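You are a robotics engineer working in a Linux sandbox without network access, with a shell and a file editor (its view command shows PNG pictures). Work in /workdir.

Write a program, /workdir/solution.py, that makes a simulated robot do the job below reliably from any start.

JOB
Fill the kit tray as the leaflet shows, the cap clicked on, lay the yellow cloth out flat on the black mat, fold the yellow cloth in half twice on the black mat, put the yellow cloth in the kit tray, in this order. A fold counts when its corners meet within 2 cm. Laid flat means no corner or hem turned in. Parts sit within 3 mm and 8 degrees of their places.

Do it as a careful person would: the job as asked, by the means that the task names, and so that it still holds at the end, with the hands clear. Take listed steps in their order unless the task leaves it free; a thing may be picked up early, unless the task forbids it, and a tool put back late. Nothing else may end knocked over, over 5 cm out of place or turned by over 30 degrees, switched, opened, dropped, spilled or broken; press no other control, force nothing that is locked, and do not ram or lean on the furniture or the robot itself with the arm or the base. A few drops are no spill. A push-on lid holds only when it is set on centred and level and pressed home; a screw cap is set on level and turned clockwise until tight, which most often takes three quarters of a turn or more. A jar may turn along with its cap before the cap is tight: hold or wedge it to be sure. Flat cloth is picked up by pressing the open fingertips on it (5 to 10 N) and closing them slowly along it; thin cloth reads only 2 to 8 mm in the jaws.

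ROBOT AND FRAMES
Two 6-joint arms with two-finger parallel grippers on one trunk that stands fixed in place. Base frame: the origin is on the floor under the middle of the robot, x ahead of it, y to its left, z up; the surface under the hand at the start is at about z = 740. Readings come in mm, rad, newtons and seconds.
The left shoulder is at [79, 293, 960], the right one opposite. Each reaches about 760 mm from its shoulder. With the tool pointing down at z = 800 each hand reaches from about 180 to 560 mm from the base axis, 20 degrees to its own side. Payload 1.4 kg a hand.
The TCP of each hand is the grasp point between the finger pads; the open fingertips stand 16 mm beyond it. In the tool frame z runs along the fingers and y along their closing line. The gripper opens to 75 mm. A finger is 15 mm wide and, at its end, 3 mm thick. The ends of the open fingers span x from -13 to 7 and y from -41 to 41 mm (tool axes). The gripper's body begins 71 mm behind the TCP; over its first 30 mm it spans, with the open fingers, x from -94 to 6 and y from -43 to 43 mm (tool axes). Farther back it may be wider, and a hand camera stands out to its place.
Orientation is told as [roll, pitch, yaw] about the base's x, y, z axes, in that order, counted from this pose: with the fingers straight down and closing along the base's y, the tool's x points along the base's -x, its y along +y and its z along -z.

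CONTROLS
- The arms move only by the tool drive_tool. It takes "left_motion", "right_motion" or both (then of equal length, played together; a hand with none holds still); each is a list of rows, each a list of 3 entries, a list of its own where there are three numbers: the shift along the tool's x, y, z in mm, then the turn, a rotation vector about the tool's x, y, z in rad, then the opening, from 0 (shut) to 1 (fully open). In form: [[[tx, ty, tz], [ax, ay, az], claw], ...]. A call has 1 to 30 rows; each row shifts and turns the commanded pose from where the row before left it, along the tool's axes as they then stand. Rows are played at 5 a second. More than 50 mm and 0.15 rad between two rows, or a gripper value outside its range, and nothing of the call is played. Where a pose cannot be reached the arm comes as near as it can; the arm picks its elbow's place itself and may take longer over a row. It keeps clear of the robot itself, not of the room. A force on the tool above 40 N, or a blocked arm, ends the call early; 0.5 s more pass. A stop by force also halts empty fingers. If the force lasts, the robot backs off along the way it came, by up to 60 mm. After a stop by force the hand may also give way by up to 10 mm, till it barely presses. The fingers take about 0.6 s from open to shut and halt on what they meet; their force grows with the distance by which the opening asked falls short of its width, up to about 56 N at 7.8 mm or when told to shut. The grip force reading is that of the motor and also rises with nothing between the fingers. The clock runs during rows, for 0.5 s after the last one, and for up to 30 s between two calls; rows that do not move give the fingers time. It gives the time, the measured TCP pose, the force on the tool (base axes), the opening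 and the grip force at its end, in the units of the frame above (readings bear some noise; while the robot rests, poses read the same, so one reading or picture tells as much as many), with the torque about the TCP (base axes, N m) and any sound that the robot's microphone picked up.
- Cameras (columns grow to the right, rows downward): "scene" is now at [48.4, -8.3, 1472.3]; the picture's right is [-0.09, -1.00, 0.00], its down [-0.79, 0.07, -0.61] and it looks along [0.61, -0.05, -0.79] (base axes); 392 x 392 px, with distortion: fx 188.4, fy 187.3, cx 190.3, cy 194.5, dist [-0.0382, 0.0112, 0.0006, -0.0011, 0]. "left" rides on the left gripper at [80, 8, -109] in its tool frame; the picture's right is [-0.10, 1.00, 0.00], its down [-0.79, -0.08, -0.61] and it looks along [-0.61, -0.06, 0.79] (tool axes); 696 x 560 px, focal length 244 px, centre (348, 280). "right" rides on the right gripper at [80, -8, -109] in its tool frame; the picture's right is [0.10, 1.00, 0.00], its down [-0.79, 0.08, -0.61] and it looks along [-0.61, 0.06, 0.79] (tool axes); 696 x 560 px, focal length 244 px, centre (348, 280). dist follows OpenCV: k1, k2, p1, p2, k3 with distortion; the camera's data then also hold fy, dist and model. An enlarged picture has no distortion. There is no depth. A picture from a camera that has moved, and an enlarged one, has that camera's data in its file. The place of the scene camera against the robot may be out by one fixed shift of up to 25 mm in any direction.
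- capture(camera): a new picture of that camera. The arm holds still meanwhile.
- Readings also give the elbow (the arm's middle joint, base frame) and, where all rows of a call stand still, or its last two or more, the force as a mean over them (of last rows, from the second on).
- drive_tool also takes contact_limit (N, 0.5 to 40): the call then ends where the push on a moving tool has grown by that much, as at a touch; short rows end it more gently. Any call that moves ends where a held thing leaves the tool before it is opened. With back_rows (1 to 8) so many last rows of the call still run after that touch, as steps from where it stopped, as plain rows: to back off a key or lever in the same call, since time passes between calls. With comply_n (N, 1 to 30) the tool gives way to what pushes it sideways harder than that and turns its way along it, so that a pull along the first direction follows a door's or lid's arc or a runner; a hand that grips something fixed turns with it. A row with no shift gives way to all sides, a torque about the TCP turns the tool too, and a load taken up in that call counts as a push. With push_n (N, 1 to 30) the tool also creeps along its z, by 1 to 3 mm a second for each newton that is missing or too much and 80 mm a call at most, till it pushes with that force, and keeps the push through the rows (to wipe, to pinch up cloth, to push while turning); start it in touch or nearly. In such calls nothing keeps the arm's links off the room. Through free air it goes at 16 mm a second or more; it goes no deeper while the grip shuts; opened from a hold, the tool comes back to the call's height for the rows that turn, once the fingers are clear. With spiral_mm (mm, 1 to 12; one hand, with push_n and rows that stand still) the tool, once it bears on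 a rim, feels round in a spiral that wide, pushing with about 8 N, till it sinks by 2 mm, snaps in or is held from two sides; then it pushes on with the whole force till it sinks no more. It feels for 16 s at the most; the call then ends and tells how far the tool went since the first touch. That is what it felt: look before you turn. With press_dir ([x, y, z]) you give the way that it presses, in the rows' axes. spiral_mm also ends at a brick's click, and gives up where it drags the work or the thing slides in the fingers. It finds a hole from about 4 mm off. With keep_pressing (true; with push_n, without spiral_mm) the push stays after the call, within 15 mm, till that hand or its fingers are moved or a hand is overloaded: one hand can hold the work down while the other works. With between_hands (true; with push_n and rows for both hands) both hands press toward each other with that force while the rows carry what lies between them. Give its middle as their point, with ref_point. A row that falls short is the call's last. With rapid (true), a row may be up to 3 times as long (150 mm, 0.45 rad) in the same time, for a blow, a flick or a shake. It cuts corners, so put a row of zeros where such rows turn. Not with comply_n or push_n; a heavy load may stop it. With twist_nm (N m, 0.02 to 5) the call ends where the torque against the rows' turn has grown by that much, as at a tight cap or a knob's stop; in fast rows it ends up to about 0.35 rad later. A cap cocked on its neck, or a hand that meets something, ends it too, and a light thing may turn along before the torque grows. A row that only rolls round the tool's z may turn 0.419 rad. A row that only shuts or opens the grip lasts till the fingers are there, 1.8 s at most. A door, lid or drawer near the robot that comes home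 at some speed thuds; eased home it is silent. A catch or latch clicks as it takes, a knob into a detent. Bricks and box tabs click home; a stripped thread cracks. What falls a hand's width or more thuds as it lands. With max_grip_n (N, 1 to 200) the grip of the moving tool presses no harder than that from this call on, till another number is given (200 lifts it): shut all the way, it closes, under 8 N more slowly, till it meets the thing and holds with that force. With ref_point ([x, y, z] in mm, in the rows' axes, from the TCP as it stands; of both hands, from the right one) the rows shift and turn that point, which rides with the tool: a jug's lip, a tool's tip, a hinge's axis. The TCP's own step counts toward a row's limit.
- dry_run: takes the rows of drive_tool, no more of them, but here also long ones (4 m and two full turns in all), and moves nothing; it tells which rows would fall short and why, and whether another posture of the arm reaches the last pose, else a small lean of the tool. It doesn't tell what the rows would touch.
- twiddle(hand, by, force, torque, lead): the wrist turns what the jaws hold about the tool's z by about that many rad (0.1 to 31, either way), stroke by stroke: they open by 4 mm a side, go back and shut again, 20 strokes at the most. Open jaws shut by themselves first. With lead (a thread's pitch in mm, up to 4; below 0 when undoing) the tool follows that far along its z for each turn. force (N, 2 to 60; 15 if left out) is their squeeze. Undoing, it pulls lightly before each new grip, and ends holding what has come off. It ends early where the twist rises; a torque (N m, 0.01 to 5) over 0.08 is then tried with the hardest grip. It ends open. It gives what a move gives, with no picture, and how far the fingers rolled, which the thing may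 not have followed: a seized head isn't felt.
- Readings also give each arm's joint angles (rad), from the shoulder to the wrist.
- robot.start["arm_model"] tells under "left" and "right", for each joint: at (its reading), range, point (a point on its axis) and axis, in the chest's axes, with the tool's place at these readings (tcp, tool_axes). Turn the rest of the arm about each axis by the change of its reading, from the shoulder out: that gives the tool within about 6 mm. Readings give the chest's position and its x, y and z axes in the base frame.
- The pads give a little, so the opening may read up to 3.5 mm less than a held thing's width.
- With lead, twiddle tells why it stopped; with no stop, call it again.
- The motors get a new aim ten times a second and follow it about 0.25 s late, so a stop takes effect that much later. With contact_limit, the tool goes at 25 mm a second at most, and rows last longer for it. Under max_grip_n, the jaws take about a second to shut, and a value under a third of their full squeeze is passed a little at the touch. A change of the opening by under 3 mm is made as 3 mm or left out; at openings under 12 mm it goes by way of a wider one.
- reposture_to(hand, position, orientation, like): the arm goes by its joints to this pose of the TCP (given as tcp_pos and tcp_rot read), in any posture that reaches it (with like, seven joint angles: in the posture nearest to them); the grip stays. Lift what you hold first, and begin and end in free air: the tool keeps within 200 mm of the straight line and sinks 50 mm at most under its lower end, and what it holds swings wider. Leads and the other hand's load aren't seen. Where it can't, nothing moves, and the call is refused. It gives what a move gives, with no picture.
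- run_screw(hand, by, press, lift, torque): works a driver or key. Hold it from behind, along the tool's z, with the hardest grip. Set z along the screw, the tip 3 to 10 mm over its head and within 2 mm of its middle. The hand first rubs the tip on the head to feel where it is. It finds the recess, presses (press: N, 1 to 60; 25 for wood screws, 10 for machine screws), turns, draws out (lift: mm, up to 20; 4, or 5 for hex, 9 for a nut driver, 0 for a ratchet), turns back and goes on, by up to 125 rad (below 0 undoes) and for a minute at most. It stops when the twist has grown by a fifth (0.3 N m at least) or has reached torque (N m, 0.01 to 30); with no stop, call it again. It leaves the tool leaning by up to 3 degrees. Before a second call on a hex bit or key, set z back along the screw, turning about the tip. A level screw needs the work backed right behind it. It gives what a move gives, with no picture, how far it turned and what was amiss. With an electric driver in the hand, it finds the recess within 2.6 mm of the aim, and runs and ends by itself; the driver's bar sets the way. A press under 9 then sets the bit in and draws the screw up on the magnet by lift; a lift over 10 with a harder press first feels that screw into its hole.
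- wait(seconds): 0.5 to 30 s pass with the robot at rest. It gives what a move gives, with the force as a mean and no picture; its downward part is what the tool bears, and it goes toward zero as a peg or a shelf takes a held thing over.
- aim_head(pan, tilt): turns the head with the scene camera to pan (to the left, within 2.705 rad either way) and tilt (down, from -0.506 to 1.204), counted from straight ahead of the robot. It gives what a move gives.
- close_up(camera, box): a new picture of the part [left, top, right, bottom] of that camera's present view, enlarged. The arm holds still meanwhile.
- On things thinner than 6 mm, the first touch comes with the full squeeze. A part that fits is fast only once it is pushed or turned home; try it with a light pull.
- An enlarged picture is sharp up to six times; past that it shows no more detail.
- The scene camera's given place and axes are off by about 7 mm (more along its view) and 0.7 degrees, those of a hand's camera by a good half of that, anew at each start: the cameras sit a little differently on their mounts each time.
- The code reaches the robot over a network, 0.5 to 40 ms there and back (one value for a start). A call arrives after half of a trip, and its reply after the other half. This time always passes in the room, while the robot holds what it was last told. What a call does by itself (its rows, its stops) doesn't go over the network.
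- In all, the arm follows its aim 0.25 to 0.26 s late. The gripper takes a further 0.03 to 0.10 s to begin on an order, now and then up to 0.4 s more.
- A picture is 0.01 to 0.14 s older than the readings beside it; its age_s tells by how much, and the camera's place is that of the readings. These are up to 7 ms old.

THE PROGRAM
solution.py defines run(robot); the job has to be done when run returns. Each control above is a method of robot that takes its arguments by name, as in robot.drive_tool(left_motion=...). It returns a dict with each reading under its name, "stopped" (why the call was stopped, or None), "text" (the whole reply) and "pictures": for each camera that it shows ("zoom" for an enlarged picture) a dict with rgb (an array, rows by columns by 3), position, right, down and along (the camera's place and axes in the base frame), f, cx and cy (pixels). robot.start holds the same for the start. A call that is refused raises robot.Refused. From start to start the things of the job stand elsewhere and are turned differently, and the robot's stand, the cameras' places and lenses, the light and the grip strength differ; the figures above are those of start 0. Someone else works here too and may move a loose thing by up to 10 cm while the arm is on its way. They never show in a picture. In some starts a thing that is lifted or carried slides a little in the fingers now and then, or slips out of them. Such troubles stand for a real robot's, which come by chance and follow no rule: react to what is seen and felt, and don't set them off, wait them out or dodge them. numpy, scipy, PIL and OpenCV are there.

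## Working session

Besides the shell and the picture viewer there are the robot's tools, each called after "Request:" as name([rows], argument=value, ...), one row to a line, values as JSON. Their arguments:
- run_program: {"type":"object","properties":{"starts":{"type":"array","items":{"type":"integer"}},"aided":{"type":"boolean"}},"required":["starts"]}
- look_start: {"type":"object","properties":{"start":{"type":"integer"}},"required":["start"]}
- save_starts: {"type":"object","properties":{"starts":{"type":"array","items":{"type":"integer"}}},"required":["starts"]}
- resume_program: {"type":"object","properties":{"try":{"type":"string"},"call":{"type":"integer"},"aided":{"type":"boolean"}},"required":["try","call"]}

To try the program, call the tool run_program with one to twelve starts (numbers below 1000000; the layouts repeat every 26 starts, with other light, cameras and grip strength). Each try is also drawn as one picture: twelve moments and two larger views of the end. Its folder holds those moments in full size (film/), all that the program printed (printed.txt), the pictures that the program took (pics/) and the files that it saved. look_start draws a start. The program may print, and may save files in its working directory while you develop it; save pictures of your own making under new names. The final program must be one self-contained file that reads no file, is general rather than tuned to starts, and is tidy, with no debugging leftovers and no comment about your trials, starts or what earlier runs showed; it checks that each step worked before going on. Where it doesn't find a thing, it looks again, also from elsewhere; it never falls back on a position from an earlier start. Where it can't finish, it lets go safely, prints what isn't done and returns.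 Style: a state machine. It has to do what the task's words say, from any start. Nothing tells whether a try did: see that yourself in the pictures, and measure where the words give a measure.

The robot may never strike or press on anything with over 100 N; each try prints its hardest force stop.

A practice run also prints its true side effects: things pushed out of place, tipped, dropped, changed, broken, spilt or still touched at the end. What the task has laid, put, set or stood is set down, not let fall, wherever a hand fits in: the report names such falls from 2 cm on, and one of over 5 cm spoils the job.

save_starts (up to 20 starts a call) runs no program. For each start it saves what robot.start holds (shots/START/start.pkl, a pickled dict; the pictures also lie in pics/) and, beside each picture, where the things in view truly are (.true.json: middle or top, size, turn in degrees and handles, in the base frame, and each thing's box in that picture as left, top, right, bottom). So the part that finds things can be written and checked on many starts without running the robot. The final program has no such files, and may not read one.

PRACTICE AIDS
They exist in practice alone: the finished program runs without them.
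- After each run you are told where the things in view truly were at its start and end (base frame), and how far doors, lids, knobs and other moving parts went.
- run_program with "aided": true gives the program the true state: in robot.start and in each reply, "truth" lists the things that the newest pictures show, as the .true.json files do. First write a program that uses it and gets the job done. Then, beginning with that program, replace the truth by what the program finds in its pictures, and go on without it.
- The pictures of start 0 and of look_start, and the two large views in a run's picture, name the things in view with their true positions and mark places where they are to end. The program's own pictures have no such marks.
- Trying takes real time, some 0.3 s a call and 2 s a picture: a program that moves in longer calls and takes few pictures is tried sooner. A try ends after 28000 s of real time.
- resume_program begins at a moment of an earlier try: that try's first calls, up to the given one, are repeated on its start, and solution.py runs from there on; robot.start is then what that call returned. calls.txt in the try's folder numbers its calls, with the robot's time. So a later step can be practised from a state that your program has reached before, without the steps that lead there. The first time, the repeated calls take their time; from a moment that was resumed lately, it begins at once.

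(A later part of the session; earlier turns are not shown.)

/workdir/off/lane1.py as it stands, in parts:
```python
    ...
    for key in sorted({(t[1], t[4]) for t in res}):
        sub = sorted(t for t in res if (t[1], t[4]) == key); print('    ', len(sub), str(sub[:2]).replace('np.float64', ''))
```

```bash
cd /workdir && cat src/80_job.py | sed -n '95,330p'
```

```text
    def clear(self):
        """Draw the cloth away from a part that it may hide, or from the one that is to be picked up next."""
        bench, mat = self.bench, self.rig.mat
        self.clearings += 1
        if all(part in bench.poses for part in PARTS):
            xy = next(bench.poses[part][0][:2] for part in PARTS if not bench.seated(part))
        else:
            xy = bench.cloth.mean(0) + np.array([100, -100]) @ mat.axes
        plan = self.cloth.plan_clearing(xy); log('   clear', xy, bool(plan))
        if plan is not None:
            self.cloth.shove(*plan)
        return "survey"

    def slide_tray(self, drag):
        """Move one part out of the tray's way or, if there is none, slide the tray; True in that case."""
        bench, parts = self.bench, self.parts
        if drag.cost == np.inf:
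            raise Trouble("no hand can slide the tray")
        for part in PARTS:
            if not bench.seated(part) and drag.sweeps(part, bench.poses[part][0][:2]):
                spots = parts.free_spots(part)
                spots = spots[~drag.sweeps(part, spots) & (np.abs(drag.target.local(spots)) > Tray.HALF + 60).any(-1)]
                self.move_part(*parts.plan_relay(part, spots, drag.target.seat(part))[1:], parts.set_down)
                return False
        if not drag.run():
            raise Trouble("the tray did not follow the hand")
        bench.move_tray(drag.target)
        return True

    def move_part(self, source, target, finish):
        if source is None:
            raise Trouble("no hand can take a part where it has to go")
        log(source.part.name, finish.__name__, source.arm.name, 'tilt', round(np.arccos(-source.axes[2, 2]), 2), target.pose[0].round()); G['arm'] = source.arm
        if not self.parts.pick(source):
            raise Trouble(f"the {source.part.name} was not picked up")
        if not finish(target):
            raise Trouble(f"the {source.part.name} did not get to its place")
        self.rig.variety = 0.0

    def fetch_tray(self):
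        """Slide the tray along the bench until the hands reach its holes with ease."""
        rig, tray = self.rig, self.bench.tray
        self.home = self.home or tray
        options = []
        obstacles, rig.obstacles = rig.obstacles, {}
        for offset in np.stack(grid([0, -25], np.arange(-240, 241, 40)), -1):
            target = Tray(tray.xy + offset @ rig.mat.axes, tray.yaw)
            if rig.mat.local(target.hull())[:, 1].max() < 460:
                cost = max(self.parts.seat_cost(part, target) for part in PARTS)
                options.append((cost + norm(offset) / 1000 + 0.1 * (offset[0] != 0), target))
        rig.obstacles = obstacles
        target = min(options, key=lambda option: option[0])[1]
        log('fetch', rig.mat.local(target.xy) - rig.mat.local(tray.xy))
        if norm(target.xy - tray.xy) < 1:
            return "fill"
        self.slide_tray(Drag(rig, self.bench, target))
        return "survey"

    def fill(self):
        """Put the next part in its place, or nearer to it."""
        bench, parts = self.bench, self.parts
        part, *others = [part for part in PARTS if not bench.seated(part)]
        cost, *holds = parts.plan(part, bench.poses[part], bench.seat(part), 40)
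        if cost > 0.85:
            relay_cost, *relay = parts.plan_relay(part, parts.free_spots(part), bench.seat(part))
            log('relay', cost, relay_cost)
            if min(cost, relay_cost) == np.inf and others:
                # Another part stands in the hand's way: the nearest goes first.
                place = bench.poses[part][0]
                other = min(others, key=lambda other: norm(bench.poses[other][0] - place))
                spots = parts.free_spots(other)
                relay_cost, *relay = parts.plan_relay(other, spots[norm(spots - place[:2]) > 280], bench.tray.seat(other))
            if relay_cost < cost - 0.1:
                self.move_part(*relay, parts.set_down)
                return "survey"
        self.move_part(*holds, parts.insert)
        return "survey"

    def off_mat(self, tray):
        mat = self.rig.mat
        overlap = MAT_HALF[1] + 25 - mat.local(tray.hull())[:, 1].min()
        return tray if overlap < 35 else Tray(tray.xy + mat.axes[1] * overlap, tray.yaw)

    def tray_place(self):
        """Where the filled tray is to stand: where it was found, but off the mat and in reach until the cloth is in it."""
        home = self.home or self.bench.tray
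        return home if self.stage == "inspect" else self.stand or self.off_mat(home)

    def place_tray(self):
        self.home = self.home or self.bench.tray
        self.slide_tray(Drag(self.rig, self.bench, self.tray_place()))
        return "survey"

    def look_at_cloth(self, height, yaw):
        self.rig.park(*self.rig.arms)
        if not self.bench.look_at_cloth(height, closely=True):
            raise Trouble("the cloth is not in view")
        self.sheet, self.cloth.untouched = Sheet(self.bench.cloth, yaw), True
        SHOW(self.sheet, name=self.stage)
        return self.sheet

    def begin(self, stage):
        """Go on to a stage of the cloth's handling, which is taken up again after a trouble."""
        self.stage, self.strokes = stage, 0
        return stage

    def on_mat(self, sheet):
        return (np.abs(self.rig.mat.local(sheet.corners)) < MAT_HALF - 3).all()

    def flatten(self):
        """Choose by the cloth's outline what it needs next to lie flat on the mat."""
        hands, sheet = self.cloth, self.look_at_cloth(3, self.rig.mat.yaw)
        hands.lanes = hands.lanes or hands.find_lanes()
        gained = sheet.area > self.widest + 2500 or sheet.open
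        self.widest, self.rig.variety = max(sheet.area, self.widest - 1500), 0.0 if gained else min(self.rig.variety + 0.15, 1.0)
        if (np.abs(self.bench.tray.bed.local(sheet.outline.mean(0))) < 95).all():
            return "take_out"
        if sheet.flat and self.on_mat(sheet):
            return "halve"
        return "smooth" if sheet.open and self.strokes < 4 and not self.towed else "lay_out"

    def smooth(self):
        """Press the corners down and square the cloth up, as long as that helps."""
        hands, sheet = self.cloth, self.sheet
        helps = self.strokes == 0 or sheet.nicks.max() < max(self.nick - 1.5, 9)
        self.strokes, self.nick = self.strokes + 1, sheet.nicks.max()
        plan = helps and hands.plan_smoothing(sheet, hands.lanes[0].place)
        log('   stroke', plan and (round(plan[0], 2), [(self.rig.mat.local(t[0]).round(), (t[-1] - t[0]).round()) for t in plan[1].values()]))
        if not plan:
            return "lay_out"
        hands.hints, hands.tried = [], []
        hands.shove(*plan[1:])
        return "flatten"

    def lay_out(self):
        """Lift the cloth by two of its corners, or by one, and lay it out again."""
        hands, sheet = self.cloth, self.sheet
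        self.strokes = 0
        corners = hands.corners_of(sheet, self.bench.views)
        grabs = [] if sheet.packed else hands.grabs_of(sheet, corners, self.bench.views[0])
        plan = hands.best_grab(grabs)
        worth, best = plan[0].worth if plan else 0.0, grabs[0].worth if grabs else 0.0
        SHOW2(corners, grabs, plan)
        far = worth < 0.86 * best and best > 0.2 and not self.towed
        drawing = far and sheet.area > 0.75 * SIDE ** 2 and hands.plan_drawing(sheet, grabs[0])
        towing = far and not drawing and not sheet.open and worth < 0.6 * best and hands.plan_tow(grabs[0])
        self.towed = bool(drawing or towing)
        if drawing:
            log('   draw', [(self.rig.mat.local(t[0]).round(), (t[-1] - t[0]).round()) for t in drawing[1].values()], 'cpu', round(time.process_time()))
            hands.hints, hands.tried = [], []
            hands.shove(*drawing[1:])
            return "flatten"
        if towing:
            held = hands.tow(*towing)
        elif worth > 0.1:
            held = hands.lay_by_pair(*plan)
        else:
            beliefs = self.rig.varied([corner.belief for corner in corners])
            trailing = next(filter(None, (hands.plan_trail(corners[i]) for i in np.argsort(-beliefs))), None)
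            held = hands.trail(*trailing) if trailing else hands.fetch(sheet.outline.mean(0))
        if not held:
            raise Trouble("the cloth was not held by its corners")
        return "flatten"

    def take_out(self):
        """Bring cloth that lies badly in the tray back on to the mat."""
        bed = self.bench.tray.bed
        del self.rig.obstacles["bed"]
        if not self.cloth.fetch(bed.world(np.clip(bed.local(self.sheet.outline.mean(0)), -50, 50))):
            raise Trouble("the cloth did not come out of the tray")
        return "survey"

    def halve(self):
        """Make the first fold."""
        plan = self.cloth.plan_halving(self.sheet.corners, self.bench.tray.bed)
        if plan is None:
            return "smooth" if self.strokes < 4 else "lay_out"
        self.fold = plan[-1]
        log('   halve', self.rig.mat.local(self.fold.hem.loose).round(), self.fold.hem.along.round(2), self.fold.arm.name, 'turn', round(plan[2], 2))
        self.halvings += 1
        if not self.cloth.halve(*plan, leeway=10 + 2 * self.halvings):
            raise Trouble("the cloth was not held on its middle line")
        return "quarter"

    def quarter(self):
        """Make the second fold."""
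        hem = self.fold.hem
        if not self.cloth.quarter(self.fold):
            raise Trouble("the second fold did not take both layers")
        self.facing = heading(hem.along)
        return self.begin("pack")

    def pack(self):
        """Check the folds, and put the cloth in the tray or shove it to where it can be gripped for that."""
        hands, bed, sheet = self.cloth, self.bench.tray.bed, self.look_at_cloth(5, self.facing)
        if not sheet.quartered or not self.on_mat(sheet) or self.strokes > 7:
            return self.begin("flatten")
        self.strokes, self.facing = self.strokes + 1, sheet.frame.yaw
        ends = self.fold.hem.pad()[1]
        plan = hands.plan_packing(sheet.frame, sheet.corners, ends, bed)
        if plan is None or plan.cost > 0.5 + 0.3 * self.strokes:
            found = hands.plan_shove(sheet.frame, ends, bed)
            log('   shove', plan and round(plan.cost, 2), found and (round(found[0], 2), self.rig.mat.local(found[1].xy), round(wrap(found[1].yaw - sheet.frame.yaw), 2), [a.name for a in found[2][0]]))
            if found is not None:
                self.facing = found[1].yaw
                hands.shove(*found[2])
                return "pack"
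        if plan is None:
            return "turn_tray"
        if hands.deliver(plan):
            self.begin("inspect")
        return "survey"

    def turn_tray(self):
        """Find how the tray has to stand for a hand to lay the folded cloth in it."""
        bench, tray = self.bench, self.bench.tray
        for nearer, turn in ((40, 0), (30, 0.45), (30, 0.8), (30, -0.45), (30, -0.8), (100, 0)):
            stand = self.off_mat(Tray(tray.xy - self.rig.mat.axes[0] * nearer, tray.yaw + turn))
            bench.move_tray(stand)
            found = self.cloth.plan_shove(self.sheet.frame, self.fold.hem.pad()[1], stand.bed)
            bench.move_tray(tray)
            if found and Drag(self.rig, bench, stand).cost < np.inf:
                self.stand = stand; log('   stand', nearer, turn)
                return "place_tray"
        self.begin("flatten")
        raise Trouble("no hand can lay the folded cloth in the tray")

    def inspect(self):
        """Check that the cloth lies folded in the tray."""
        bed = self.bench.tray.bed
        sheet = self.look_at_cloth(9, bed.yaw)
        log('   bed', bed.local(sheet.corners).round().tolist(), np.abs(bed.local(sheet.outline)).max(0).round())
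        return "done" if sheet.packed and (np.abs(bed.local(sheet.outline)) < 102).all() else self.begin("flatten")
```

```bash
cd /workdir && for s in 174 161 179; do d=runs/177_start$s; echo "== $d"; sed -n '/PARTS DONE/,$p' $d/log.txt | sed 's/np.float64//g; s/array//g; s/, /,/g' | tail -n +71 | grep -vE "unmoved|take (left|right)|peek|STATE flatten" | cut -c1-150 ; done
```

```text
== runs/177_start174
  truth [[120,-103,1],[-124,-112,1],[-119,85,1],[96,88,1]] top 27.0 open 0.86 pairs [192,197,215,245,297,304]
#8 call 723 area 55913 sides [251. 208. 249. 234.] diag [341. 326.] nicks [19.9  0.3  0.4  4.4] bulge 7.3
STATE lay_out 974.6 59 1714
   grab ((0.44),242,[-124,-108],[118,-103]) cpu 59
   gaps 1.3 2.5 width 138 span 154 turn -1.39 lane [ 0. 20.] -0.77 (-1,330) 0.0  [42.0,42.0]
  truth [[-126,-96,1],[-117,139,1],[107,167,3],[106,-66,1]] top 16.0 open 0.95 pairs [226,233,234,236,303,352]
#9 call 760 area 62629 sides [243. 250. 248. 255.] diag [357. 347.] nicks [ 1.4  9.5  3.5 16.9] bulge 3.5
STATE smooth 1049.2 62 1877
   stroke ((0.0),[(([-116., 134.]),([ 1.,-4.])),(([110.,-73.]),([-11.,-16.]))])
  truth [[-126,-96,1],[-115,136,1],[122,155,3],[111,-83,1]] top 9.0 open 0.99 pairs [233,237,238,238,315,353]
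#10 call 780 area 64932 sides [256. 250. 250. 258.] diag [357. 360.] nicks [ 3.8 11.7  1.9 15.8] bulge 2.5
STATE smooth 1078.6 62 1912
   stroke False
STATE lay_out 1078.6 62 1912
   grab ((0.2),251,[-131,133],[120,156]) cpu 63
   gaps 2.3 2.3 width 156 span 156 turn -1.72 lane [ 0. 20.] -0.77 (1,312) 30 COMBS [42.0,42.0]
  truth [[-94,175,1],[132,126,1],[119,-112,3],[-127,-78,1]] top 11.0 open 0.99 pairs [231,238,248,255,329,357]
#11 call 820 area 64618 sides [252. 254. 253. 252.] diag [356. 358.] nicks [15.9  2.5  1.8  0.7] bulge 4.9
STATE smooth 1162.2 65 2075
   stroke ((0.0),[(([-89.,159.]),([-35., -2.])),(([103.,-94.]),([ 8.,-6.]))])
  truth [[-121,151,1],[117,131,1],[127,-108,3],[-125,-90,1]] top 14.0 open 0.99 pairs [238,239,240,252,327,358]
#12 call 839 area 63879 sides [254. 242. 251. 256.] diag [352. 357.] nicks [16.2  0.6  3.9  0. ] bulge 5.9
STATE smooth 1189.8 66 2103
   stroke False
STATE lay_out 1189.8 66 2103
   grab ((0.31),238,[-121,149],[-124,-89]) best ((0.32),249,[-124,-89],[125,-108]) cpu 66
   gaps 2.3 2.1 width 149 span 154 turn 0.1 lane [ 0. 20.] -0.77 (-1,330) 0.0  [42.0,42.0]
  truth [[-127,146,1],[118,141,1],[127,-109,3],[-127,-107,1]] top 10.0 open 0.98 pairs [245,250,253,254,348,360]
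#13 call 876 area 64074 sides [248. 248. 251. 254.] diag [352. 356.] nicks [7.9 0.8 0.5 0.2] bulge 3.8
STATE smooth 1260.0 68 2256
   stroke ((0.0),[(([-112., 127.]),([3.,4.])),(([111.,-96.]),([3.,1.]))])
  truth [[-129,148,1],[119,140,1],[129,-107,3],[-127,-107,1]] top 9.0 open 0.98 pairs [248,248,255,255,348,363]
#14 call 894 area 64635 sides [252. 250. 251. 253.] diag [352. 360.] nicks [7.9 0.4 0.3 0.3] bulge 2.6
STATE smooth 1288.5 69 2291
   stroke ((0.0),[(([-115., 131.]),([ 3.,-0.])),(([112.,-94.]),([2.,0.]))])
  truth [[-130,147,1],[119,140,1],[129,-107,3],[-127,-107,1]] top 9.0 open 0.98 pairs [248,249,254,255,348,363]
#15 call 915 area 64650 sides [252. 250. 251. 253.] diag [352. 359.] nicks [8.4 0.5 0.2 0.2] bulge 2.6
== runs/177_start161
  truth [[134,-4,2],[-90,-105,1],[-122,142,7],[131,168,2]] top 22.0 open 0.89 pairs [171,246,250,254,295,351]
#8 call 699 area 57284 sides [256. 254. 253. 195.] diag [355. 321.] nicks [0.5 2.3 4.6 0.2] bulge 8.5
STATE lay_out 982.2 51 1705
   grab ((0.67),249,[-121,142],[127,167]) cpu 51
   gaps 2.1 2.5 width 151 span 154 turn -1.74 lane [-0. 38.] -0.77 (1,312) 0 COMBS [42.0,42.0]
  truth [[-105,-94,1],[-112,148,1],[140,165,5],[134,-88,1]] top 19.0 open 0.96 pairs [239,242,253,254,341,357]
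#9 call 740 area 62583 sides [245. 250. 248. 250.] diag [361. 340.] nicks [0.9 1.9 1.7 1.4] bulge 16.0
STATE lay_out 1061.0 54 1866
   grab ((0.67),252,[-112,148],[139,166]) cpu 55
   gaps 2.3 2.3 width 154 span 154 turn -1.71 lane [-0. 38.] -0.77 (1,312) 0 COMBS [42.0,42.0]
  truth [[-108,112,2],[128,165,1],[132,-88,5],[-121,-77,1]] top 22.0 open 0.89 pairs [190,242,252,253,312,347]
#10 call 782 area 57841 sides [246. 217. 255. 232.] diag [341. 332.] nicks [1.  0.2 1.1 0.8] bulge 18.4
STATE lay_out 1138.9 57 2010
   grab ((0.53),254,[-120,-76],[134,-86]) cpu 58
   gaps 2.1 2.1 width 153 span 154 turn -1.47 lane [-0. 38.] -0.77 (-1,280) 0.0  [42.0,42.0]
  truth [[112,178,1],[76,-39,1],[-128,-83,6],[-129,168,2]] top 15.0 open 0.96 pairs [208,220,241,250,291,354]
#11 call 824 area 62484 sides [245. 248. 254. 252.] diag [358. 349.] nicks [ 2.3  0.5  1.7 30.1] bulge 4.1
STATE smooth 1209.3 60 2136
   stroke ((0.0),[(([-115., 150.]),([ 2.,-0.])),(([109.,-63.]),([ -6.,-11.]))])
  truth [[112,178,1],[76,-39,1],[-128,-83,6],[-133,167,2]] top 15.0 open 0.96 pairs [208,220,245,250,293,354]
#12 call 845 area 62632 sides [249. 247. 252. 253.] diag [357. 350.] nicks [ 2.2  0.7  0.8 29.8] bulge 4.3
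STATE smooth 1247.4 61 2175
   stroke False
STATE lay_out 1247.4 61 2175
   grab ((0.65),243,[-133,165],[110,175]) cpu 61
   gaps 2.1 2.1 width 156 span 156 turn -1.69 lane [-0. 38.] -0.77 (1,312) 0 COMBS [42.0,42.0]
  truth [[132,-82,1],[-115,-78,1],[-104,176,5],[140,160,1]] top 15.0 open 0.96 pairs [242,245,246,254,348,349]
#13 call 885 area 62854 sides [248. 252. 253. 241.] diag [350. 354.] nicks [0.5 1.6 1.  2.2] bulge 6.1
STATE smooth 1324.5 64 2368
   stroke ((0.0),[(([-94.,160.]),([-20.,  7.])),(([119.,-71.]),([-7., 1.]))])
  truth [[131,-81,2],[-115,-79,1],[-122,168,6],[132,165,1]] top 13.0 open 0.97 pairs [245,247,248,253,347,355]
#14 call 904 area 63181 sides [254. 246. 250. 248.] diag [347. 358.] nicks [1.1 0.7 0.9 1.8] bulge 5.5
STATE smooth 1355.9 64 2397
   stroke ((0.0),[(([-109., 153.]),([-5., 2.])),(([119.,-70.]),([-8., 0.]))])
  truth [[132,-81,2],[-115,-80,1],[-124,167,5],[129,167,1]] top 13.0 open 0.96 pairs [247,247,248,253,347,356]
#15 call 924 area 63196 sides [253. 246. 250. 249.] diag [346. 360.] nicks [0.8 0.5 1.6 2. ] bulge 5.1
== runs/177_start179
   gaps 2.2 2.2 width 160 span 160 turn -0.08 lane [-20.  38.] 0.0 (1,292) 0 COMBS [42.0,42.0]
  truth [[104,-94,1],[115,162,6],[-137,176,1],[-145,-76,10]] top 10.0 open 0.99 pairs [250,252,252,256,353,362]
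#10 call 585 area 65140 sides [253. 251. 254. 252.] diag [355. 359.] nicks [0.7 0.2 6.2 0.3] bulge 3.3
STATE smooth 772.8 48 1244
   stroke ((0.3),[(([ 99.,146.]),([-6., 5.])),(([-136., -64.]),([  3.,-11.]))])
  truth [[109,-91,1],[109,164,5],[-141,170,1],[-143,-84,10]] top 10.0 open 1.0 pairs [250,252,254,255,354,361]
#11 call 601 area 65384 sides [252. 254. 254. 252.] diag [357. 358.] nicks [0.4 0.3 5.6 0.3] bulge 3.1
STATE smooth 796.7 49 1273
   stroke ((0.26),[(([ 95.,149.]),([-2., 2.])),(([-133., -73.]),([-0.,-2.]))])
  truth [[109,-91,1],[109,164,5],[-141,170,1],[-143,-83,10]] top 10.0 open 1.0 pairs [250,252,253,255,353,361]
#12 call 617 area 65396 sides [252. 254. 254. 252.] diag [357. 358.] nicks [0.5 0.3 5.9 0.4] bulge 3.0
STATE smooth 821.3 49 1302
   stroke ((0.26),[(([ 95.,149.]),([-2., 2.])),(([-133., -72.]),([ 0.,-3.]))])
  truth [[109,-91,1],[109,164,5],[-141,170,1],[-143,-83,10]] top 10.0 open 1.0 pairs [250,252,253,255,353,361]
#13 call 636 area 65346 sides [251. 254. 254. 252.] diag [357. 358.] nicks [0.6 0.2 5.7 0.4] bulge 3.1
STATE smooth 848.4 50 1333
   stroke ((0.26),[(([ 94.,149.]),([-2., 2.])),(([-133., -72.]),([-0.,-2.]))])
  truth [[109,-91,1],[109,164,5],[-141,169,1],[-142,-84,10]] top 10.0 open 1.0 pairs [250,251,253,255,353,361]
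#14 call 656 area 65393 sides [252. 254. 254. 252.] diag [357. 358.] nicks [0.4 0.2 5.8 0.3] bulge 2.8
STATE lay_out 876.2 50 1364
   grab ((0.62),255,[109,164],[105,-90]) best ((0.66),251,[-142,168],[109,164]) cpu 51
   gaps 2.2 2.2 width 159 span 159 turn -0.09 lane [-20.  38.] 0.0 (1,292) 0 COMBS [42.0,42.0]
  truth [[106,-93,1],[119,162,5],[-134,178,1],[-144,-74,10]] top 10.0 open 1.0 pairs [251,252,254,255,353,362]
#15 call 695 area 65303 sides [253. 251. 255. 253.] diag [356. 359.] nicks [0.8 0.6 6.1 0.4] bulge 3.9
```

```bash
cd /workdir && cat src/61_spreading.py
```

```text
# ---------------------------------------------------------------- laying the cloth out

HANG = 290.0                                # from this height the cloth hangs free


class Grab:
    """Two corners of the cloth's outline, and how likely they are the two ends of one of its hems.

    A hem is as long as a side, the more nearly so the less crumpled the cloth is, and it is evenly lit up to its
    edge where a fold is shaded."""

    def __init__(self, outline, left, right, view):
        self.left, self.right = left, right
        self.chord = norm(left.xy - right.xy)
        self.line = (left.xy - right.xy) / self.chord
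        arc = min((np.roll(outline, -a.index, 0)[:(b.index - a.index) % len(outline)] for a, b in ((left, right), (right, left))), key=len)
        pixels = np.array([view.project(at(arc + left_of(unit(np.gradient(arc, axis=0))) * depth, 3))[15:-15] for depth in (4, 14)])
        steps = np.abs(np.diff(np.log(sample(view.gray, pixels) + 1), axis=0))[0, view.sees(pixels).all(0)]
        shading = (steps.sum() + 0.5) / (len(steps) + 5)
        self.leeway = np.interp(area(outline) / SIDE ** 2, [0.6, 0.8], [70, 15])
        misfit = max(abs(len(arc) - SIDE - 2) - 9, 0) / self.leeway
        self.worth = expit((266 - self.chord) / 3) * expit(0.65 * np.log(left.belief * right.belief) - np.log(shading + 0.01) - misfit - 2.3)
        self.sense = 1 if cross2(self.line, outline.mean(0) - right.xy) > 0 else -1       # the hands move away from the cloth

    def shifted(self, shift):
        """The same pair, if the cloth lay elsewhere."""
        grab = copy.deepcopy(self)
        grab.left.xy, grab.right.xy = self.left.xy + shift, self.right.xy + shift
        return grab

    def matches(self, ends):
        """Whether it takes the cloth at these two points."""
        return norm(np.array([[self.left.xy], [self.right.xy]]) - ends).min(0).max() < 40


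class Lane:
    """A way to lay the hanging cloth at a place: the hands come down along a run, from a start that may lie aside.

    If it begins beyond the bench's front edge, that edge opens whatever is turned under at the trailing hem."""

    def __init__(self, place, sense, run, aside=0.0, combs=False):
        self.place, self.sense, self.run, self.aside, self.combs, self.cost = place, sense, run, aside, combs, np.inf

    def paths(self, arms, span):
        run, lift = self.run, 15 * (self.sense > 0)
        backs, heights = np.array([run, run, run - 30, run - 90, 50, 0]), (HANG, 195 + lift, 165 + lift, 140, 35, 15)
        middles = np.c_[self.sense * (SIDE / 2 - 9 - backs), np.sign(self.aside) * np.maximum(abs(self.aside) + backs - run, 0)]
        return {arm: [at(self.place.world(middle + [0, arm.side * span / 2]), height) for middle, height in zip(middles, heights)]
                for arm in arms}


class SpreadHands(ClothHands):
    """Lifts the cloth by its corners until it hangs free, and lays it down again while drawing it along."""

    OPENING = 42.0
    HEM_SPAN = SIDE - 2 * OPENING - 12      # between the fingertips, when they hold the two ends of a hem
    SINGLE = 3.1                            # a pinch of one layer reads less than this

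    def __init__(self, rig, bench):
        super().__init__(rig, bench)
        self.lanes, self.hints, self.tried = None, [], []

    def free(self, points, margin=8.0):
        """Whether cloth that lies at these points keeps off what stands on the bench."""
        return all((np.abs(frame.local(points)) > half + margin).any(-1).all() for frame, half, _ in self.rig.obstacles.values())

    def lift_paths(self, ends, place, span):
        """Paths from the two ends of the held edge up and round, to span apart over the place; and the turn."""
        held = Frame(ends.mean(0), heading(ends[0] - ends[1]) - np.pi / 2)
        turn, widths = wrap(place.yaw - held.yaw), np.interp(range(6), [-1, 1], [norm(ends[0] - ends[1]), span])
        frames = [Frame(held.xy + (place.xy - held.xy) * share, held.yaw + turn * share) for share in np.linspace(0, 1, 6)]
        return {arm: [at(frame.world([0, arm.side * width / 2]), height)
                      for frame, width, height in zip(frames, widths, (80, 200, 260, 280, HANG, HANG))] for arm in self.rig.arms}, turn

    def lane_cost(self, lane):
        """How awkward a lane is for the hands; inf if they cannot go along it."""
        paths, place = lane.paths(self.rig.arms, self.HEM_SPAN), lane.place
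        if min(path[0][0] for path in paths.values()) < BEAM_FRONT + (18 if lane.combs else 45):
            return np.inf
        self.adopt(dict.fromkeys(paths, (place.yaw, hand_axes(place.yaw, 0.3))))
        swept = place.world(np.stack(grid(-lane.sense * np.arange(130, lane.run - 90, 20), np.arange(-125, 126, 25)), -1))
        return (self.carry_cost(paths, 0.0, level=True) + 0.2 * (lane.run < 290) + 0.4 * (not self.free(swept))
                + 0.5 * (not lane.combs) + abs(lane.aside) / 300)

    def find_lanes(self):
        """The lanes to those places on the mat where the hands can go on to fold the cloth, best first."""
        mat, arms, lanes = self.rig.mat, self.rig.arms, []
        for x, y in zip(*grid([-20, 0, 20], [-38, -20, 0, 20, 38])):
            places = [Frame(mat.world([x, y]), yaw) for yaw in mat.yaw + np.arange(-1, 2) * np.pi / 2 if abs(yaw) < 1]
            plans = [self.plan({arm: place.world([0, arm.side * (SIDE / 2 - 12)]) for arm in arms}, dict.fromkeys(arms, place.axes[0]))
                     for place in places]
            if not any(plans) or not self.free(polygon_samples(places[0].world(box_corners([SIDE / 2] * 2)), 8, 0)[0]):
                continue
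            over = (Lane(Frame(places[0].xy, mat.yaw), 1, x + SIDE / 2 - 9 - BENCH_EDGE + beyond, aside, True)
                    for beyond in (26, 14) for aside in (0, 30, 60, -60, 90, -90, 120, -120))
            options = [Lane(place, sense, run) for place in places for sense in (1, -1) for run in (330, 280)]
            for lane in options + list(itertools.islice((lane for lane in over if self.lane_cost(lane) < np.inf), 1)):
                lane.cost = self.lane_cost(lane) + min(plan[0] for plan in plans if plan) + 0.1 * np.hypot(x / 20, y / 38)
                lanes.append(lane)
        return sorted((lane for lane in lanes if lane.cost < np.inf), key=lambda lane: lane.cost)

    def corners_of(self, sheet, views):
        """The corners of the cloth's outline, with what the last move tells about them."""
        corners = [corner for corner in find_corners(sheet.outline, views) if self.rig.mat.local(corner.xy)[0] > -MAT_HALF[0] - 22]
        for corner, (xy, odds) in itertools.product(corners, self.hints):
            xy = sheet.outline[(sheet.outline @ xy).argmax()] if norm(xy) < 2 else xy
            if norm(corner.xy - xy) < 30:
                corner.belief = odds * corner.belief / (1 + (odds - 1) * corner.belief)
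        return corners

    def grabs_of(self, sheet, corners, view):
        """The pairs of corners, the most promising first.

        A pair that was tried just now counts for less. A tucked corner is to trail, and over the bench's edge at best."""
        grabs = [Grab(sheet.outline, a, b, view) for a, b in itertools.permutations(corners, 2)
                 if norm(a.xy - b.xy) > 150 and unit(a.xy - b.xy)[1] > -0.5]
        for grab in grabs:
            grab.worth *= 0.4 ** sum(grab.matches(ends) for ends in self.tried) / self.rig.varied(1.0) ** 2
            if sheet.open:
                nicks = [sheet.nicks[norm(sheet.corners - corner.xy).argmin()] for corner in (grab.left, grab.right)]
                grab.worth *= np.interp(nicks, [4, 12], [1, 0.35]).prod() * (0.5 if grab.sense < 0 and self.lanes[0].combs else 1)
        return sorted(grabs, key=lambda grab: -grab.worth)

    def make_room(self, tip, spot, line):
        """The cost, the left hand's axes while it holds the cloth at tip, and the right hand's way to pinch at spot; or None."""
        left, right = self.rig.arms
        axes, *holding = self.carry_axes(left, tip, 0.0, False)
        costs, yaws, pinches = self.postures(right, spot, line, 0.6, [-1])
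        best = cheapest_pair([(0.2 * holding[0], holding[1]), (costs, right.balls(tcp_for(at(spot), pinches), pinches))])
        return best and (best[0], axes[best[1][0]], (yaws[best[1][1]], pinches[best[1][1]]))

    def lane_for(self, ends, sense, span):
        """The cost and the lane for laying the cloth that the hands hold at these ends, or None."""
        for lane in [lane for lane in self.lanes if lane.sense == sense][:16]:
            lift, turn = self.lift_paths(ends, lane.place, span)
            if (self.carry_cost(lane.paths(self.rig.arms, span), turn, level=True) < 2.5
                    and self.carry_cost(lift, np.linspace(0, turn, 6)) < 2.5):
                return lane.cost + 0.1 * turn ** 2, lane
        return None

    def plan_grab(self, grab):
        """The cost, the spots and the hands' ways for laying the cloth by these two corners, or None."""
        left, right = self.rig.arms
        spots = {arm: corner.xy + corner.inward * 16 - arm.side * grab.line * self.OPENING / 2
                 for arm, corner in ((left, grab.left), (right, grab.right))}
        first = self.plan({left: spots[left]}, {left: grab.line}, 0.6, {left: -1})
        if first is None:
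            return None
        self.adopt(first[1])
        taut = grab.line * np.clip(grab.chord - 205, 0, self.OPENING) / 2
        ends = np.array([spots[left] - taut, spots[right] + taut])
        second = self.make_room(at(ends[0], 12), ends[1], grab.line)
        if second is None:
            return None
        self.adopt({right: second[2]})
        lane = self.lane_for(ends, grab.sense, max(norm(ends[0] - ends[1]), self.HEM_SPAN))
        return lane and (first[0] + second[0] + lane[0], spots, first[1] | {right: second[2]})

    def best_grab(self, grabs):
        """The most promising of the pairs that the hands can take, with its plan; or None."""
        best = (0.0, None)
        for grab in grabs[:14]:
            plan = grab.worth > best[0] and self.plan_grab(grab)
            if plan and grab.worth / (1 + 0.15 * plan[0]) > best[0]:
                best = (grab.worth / (1 + 0.15 * plan[0]), (grab, *plan[1:]))
        return best[1]

    def take_pair(self, grab, spots, ways):
        """Pinch one corner, lean that hand out of the way and pinch the other; True if both hold."""
        rig, (left, right) = self.rig, self.rig.arms
        axes = ways[right][1]
        places = (tcp_for(at(spots[right] - grab.line * 110 + [ahead, 0], 150), axes) for ahead in (0, 40, 80))
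        aside = next((right.reach((place, axes)) for place in places if rig.allows(right, place, axes[None], 0.1, 25)), None)
        self.approach({left: spots[left]}, ways, self.OPENING, None if aside is None else {right: aside})
        if not self.take(left, spots[left], -grab.left.inward, self.OPENING, within=grab.leeway + 22):
            return False
        give = np.r_[grab.line, 0] * -np.clip(grab.chord - 205, 0, self.OPENING) / 2
        tip, spot, upright = at(self.tip(left)[:2], 12), spots[right] - give[:2] * 0.6, left.goal
        room = self.make_room(tip + give, spot, grab.line)
        if room is not None:
            self.follow({left: [(tcp_for(tip, room[1]), room[1])]})
            self.approach({right: spot}, {right: room[2]}, self.OPENING)
            if self.take(right, spot, -grab.right.inward, self.OPENING, give, grab.leeway + 22):
                return True
            rig.park(right)
            self.follow({left: [upright]})
        log('   room', room is not None)
        self.spread({left: grab.line}, self.OPENING)
        return False

    def lay_by_pair(self, grab, spots, ways):
        """True if the cloth was lifted by both corners and laid on the mat."""
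        rig, (left, right) = self.rig, self.rig.arms
        self.tried.append(np.array([grab.left.xy, grab.right.xy]))
        if not self.take_pair(grab, spots, ways):
            return False
        self.hints, self.tried = [], []
        ends = np.array([self.tip(arm)[:2] for arm in rig.arms])
        span = max(norm(ends[0] - ends[1]), self.HEM_SPAN + 2 * self.OPENING - sum(self.bite.values()))
        found = self.lane_for(ends, grab.sense, span) or self.lane_for(ends, -grab.sense, span)
        if found is None:
            return False
        lane = found[1]
        place, sense = lane.place, lane.sense
        lift, turn = self.lift_paths(ends, place, span)
        log('   gaps', left.gap, right.gap, 'width', round(norm(ends[0] - ends[1])), 'span', round(span), 'turn', round(turn, 2), 'lane', rig.mat.local(place.xy), round(place.yaw, 2), (lane.sense, round(lane.run)), lane.aside, 'COMBS' * lane.combs, list(self.bite.values()))
        self.carry({arm: path[:1] for arm, path in lift.items()})
        self.carry({arm: path[1:] for arm, path in lift.items()}, turn)
        paths = lane.paths(rig.arms, span)
        self.carry({arm: path[:1] for arm, path in paths.items()})
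        self.carry({arm: path[1:] for arm, path in paths.items()}, level=True)
        kept, odds = self.holds(*spots), [2.0 if arm.gap < self.SINGLE else 0.4 for arm in rig.arms]
        self.spread({arm: place.axes[1] * arm.side for arm in spots}, self.OPENING)
        self.tried = [place.world([[sense * SIDE / 2, arm.side * (span / 2 + self.OPENING + 6)] for arm in rig.arms])]
        self.hints = [*zip(self.tried[0], odds), (-sense * place.axes[0], 2.0)]
        return kept

    def plan_tow(self, grab):
        """The corner and the plan for drawing the cloth along the bench until both hands reach this pair; or None."""
        mat, options = self.rig.mat, []
        for (corner, other), arm, sense in itertools.product(itertools.permutations([grab.left, grab.right]), self.rig.arms, (1, -1)):
            middle, line = mat.world([-20, 10]), unit(corner.xy - other.xy)
            way, spot = unit(middle - other.xy), corner.xy + corner.inward * 16 - line * self.OPENING / 2
            end = middle + way * 95
            plan = way @ line > 0.2 and (end - spot) @ way > 50 and self.plan({arm: spot}, {arm: line}, 0.8, {arm: sense})
            if plan:
                self.adopt(plan[1])
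                path = [at(spot, 50), at((spot + end) / 2, 60), at(end, 15)]
                turn = wrap(heading(way) + sense * np.pi / 2 - plan[1][arm][0])
                cost = plan[0] + self.carry_cost({arm: path}, np.linspace(0, turn, 3), level=True) - way @ line
                options.append((cost, corner, arm, spot, plan[1], path, turn))
        best = min(options, key=lambda option: option[0], default=(np.inf,))
        return best[1:] if best[0] < np.inf else None

    def tow(self, corner, arm, spot, ways, path, turn):
        """True if the cloth was drawn along the bench by the corner."""
        self.approach({arm: spot}, ways, self.OPENING)
        if not self.take(arm, spot, -corner.inward, self.OPENING):
            return False
        log('   tow gap', arm.gap, arm.name, 'turn', round(turn, 2), self.rig.mat.local(np.array(path)[[0, -1]]).round())
        way = unit(path[-1][:2] - spot)
        self.carry({arm: [self.tip(arm) + UP * 40, *path[1:]]}, turn + ways[arm][0] - self.yaw[arm], level=True)
        kept, odds = self.holds(arm), 3.0 if arm.gap < self.SINGLE else 0.5
        self.spread({arm: way}, self.OPENING)
        self.hints, self.tried = [(path[-1][:2] + way * self.OPENING, odds)], []
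        return kept

    def plan_trail(self, corner):
        """The corner and the plan for lifting the cloth by it and drawing it out where both hands reach it; or None."""
        mat, options = self.rig.mat, []
        spot = corner.xy + corner.inward * (13 + self.OPENING / 2)
        for arm, sense in itertools.product(self.rig.arms, (1, -1)):
            plan = self.plan({arm: spot}, {arm: corner.inward}, 0.8, {arm: sense})
            if plan is None:
                continue
            self.adopt(plan[1])
            lines = []
            for x, y, way in zip(*grid([-60, -20, 20, 60], [-30, 0, 30, 60], np.arange(16) * np.pi / 8)):
                lane = Frame(mat.world([x, y]), way)
                strip = lane.world(np.stack(grid(np.arange(-190, 171, 30), [-70, 0, 70]), -1))
                if self.free(strip, 20) and mat.local(strip)[:, 0].min() > -165 and strip[:, 0].min() > 200:
                    lines.append((norm(lane.xy - [400, 0]) / 300 + 0.6 * np.cos(way) ** 2, lane))
            for cost, lane in sorted(lines, key=lambda line: line[0])[:24]:
                path = [at(lane.world([along, 0]), height) for along, height in ((-190, 335), (-175, 300), (100, 35), (140, 15))]
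                turn = wrap(lane.yaw + sense * np.pi / 2 - plan[1][arm][0] + np.pi)
                options.append((cost + plan[0] + self.carry_cost({arm: path}, turn, level=True), corner, arm, spot, plan[1], path, turn))
        best = min(options, key=lambda option: option[0], default=(np.inf,))
        return best[1:] if best[0] < np.inf else None

    def trail(self, corner, arm, spot, ways, path, turn):
        """True if the cloth was lifted by the corner and drawn out behind it."""
        self.approach({arm: spot}, ways, self.OPENING)
        if not self.take(arm, spot, -corner.inward, self.OPENING):
            return False
        start, way = self.tip(arm), unit(path[-1] - path[0] - UP * (path[-1] - path[0])[2])[:2]
        log('   gap', arm.gap, arm.name, 'turn', round(turn, 2), self.rig.mat.local(np.array(path)[[0, -1]]).round())
        self.carry({arm: [start + UP * 70, at(start + (path[0] - start) * 0.3, 280), path[0]]}, turn + ways[arm][0] - self.yaw[arm])
        self.carry({arm: path[1:]}, level=True)
        kept, odds = self.holds(arm), 3.0 if arm.gap < self.SINGLE else 0.5
        self.spread({arm: way}, self.OPENING)
        self.hints, self.tried = [(path[-1][:2] + way * (self.OPENING + 10), odds), (-way, 4.0)], []
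        return kept

    def plan_stroke(self, starts, ends):
        """The cost, the tracks and the axes for drawing two points of the cloth to their ends, or None."""
        count, plans = int(norm(ends - starts).max() / 12) + 3, []
        for arms in (self.rig.arms, self.rig.arms[::-1]):
            tracks = {arm: np.linspace(start, end, count) for arm, start, end in zip(arms, starts, ends)}
            plan = self.shove_plan(tracks, 0.0)
            if plan is not None:
                plans.append((plan[0], tracks, plan[1]))
        return min(plans, key=lambda plan: plan[0], default=None)

    def plan_drawing(self, sheet, grab):
        """A stroke on the leading corners that draws the spread cloth to where both hands reach this pair; or None."""
        mat = self.rig.mat
        for shift in sorted(np.stack(grid([-40, 0, 40], np.arange(-220, 221, 40)), -1) @ mat.axes, key=norm):
            outline = sheet.outline + shift
            if (mat.local(outline)[:, 0].min() > -MAT_HALF[0] and self.free(outline, 15)
                    and all(self.plan_grab(grab.shifted(shift - unit(shift) * short)) for short in (0, 18))):
                leading = sheet.outline[sheet.tips[np.argsort(sheet.corners @ shift)[2:]]]
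                for depth in (35, 70):
                    starts = leading + unit(sheet.centre - leading) * depth
                    if plan := self.plan_stroke(starts, starts + shift):
                        return plan
        return None

    def fetch(self, spot):
        """True if the cloth was pinched at this spot and set down on the mat."""
        plans = [self.plan({arm: spot}, {arm: left_of(unit(spot - arm.base))}, 1.0) for arm in self.rig.arms]
        if not any(plans):
            return False
        ways = min(filter(None, plans), key=lambda plan: plan[0])[1]
        spots = dict.fromkeys(ways, spot)
        self.approach(spots, ways, self.OPENING)
        held = self.pinch(spots, self.OPENING)
        self.carry(dict.fromkeys(ways, [at(spot, 60), at(spot + (self.rig.mat.xy - spot) * 0.3, 220)]))
        self.let_go()
        return held

    def plan_clearing(self, xy):
        """A stroke that draws the cloth along the bench, away from this place; or None."""
        outline, along = self.bench.cloth, self.rig.mat.axes[1]
        edge, way = outline[norm(outline - xy).argmin()], along * np.sign((outline.mean(0) - xy) @ along)
        starts = [edge + unit(outline.mean(0) - edge) * depth for depth in (40, 55, 70)]
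        tracks = ({arm: np.linspace(start, start + way * 60, 6)} for start in starts for arm in self.rig.arms)
        return next(((track, plan[1]) for track in tracks if (plan := self.shove_plan(track, 0.0))), None)

    def plan_smoothing(self, sheet, place):
        """A stroke on two opposite corners that presses them down, squares the cloth up and takes it towards the place."""
        yaw = sheet.frame.yaw + np.clip(wrap(4 * (place.yaw - sheet.frame.yaw)) / 4, -0.25, 0.25)
        aims = Frame(place.xy, yaw).world(box_corners([SIDE / 2 + 2] * 2))
        inward = unit(sheet.centre - sheet.corners)
        needs = np.maximum(sheet.nicks[:2], sheet.nicks[2:]) - sheet.diagonals / 3
        for depth, k in itertools.product((20, 45, 80), np.argsort(-needs)):
            plan = self.plan_stroke((sheet.corners + inward * depth)[k::2], (aims + unit(place.xy - aims) * depth)[k::2])
            if plan is not None:
                return plan
        return None
```

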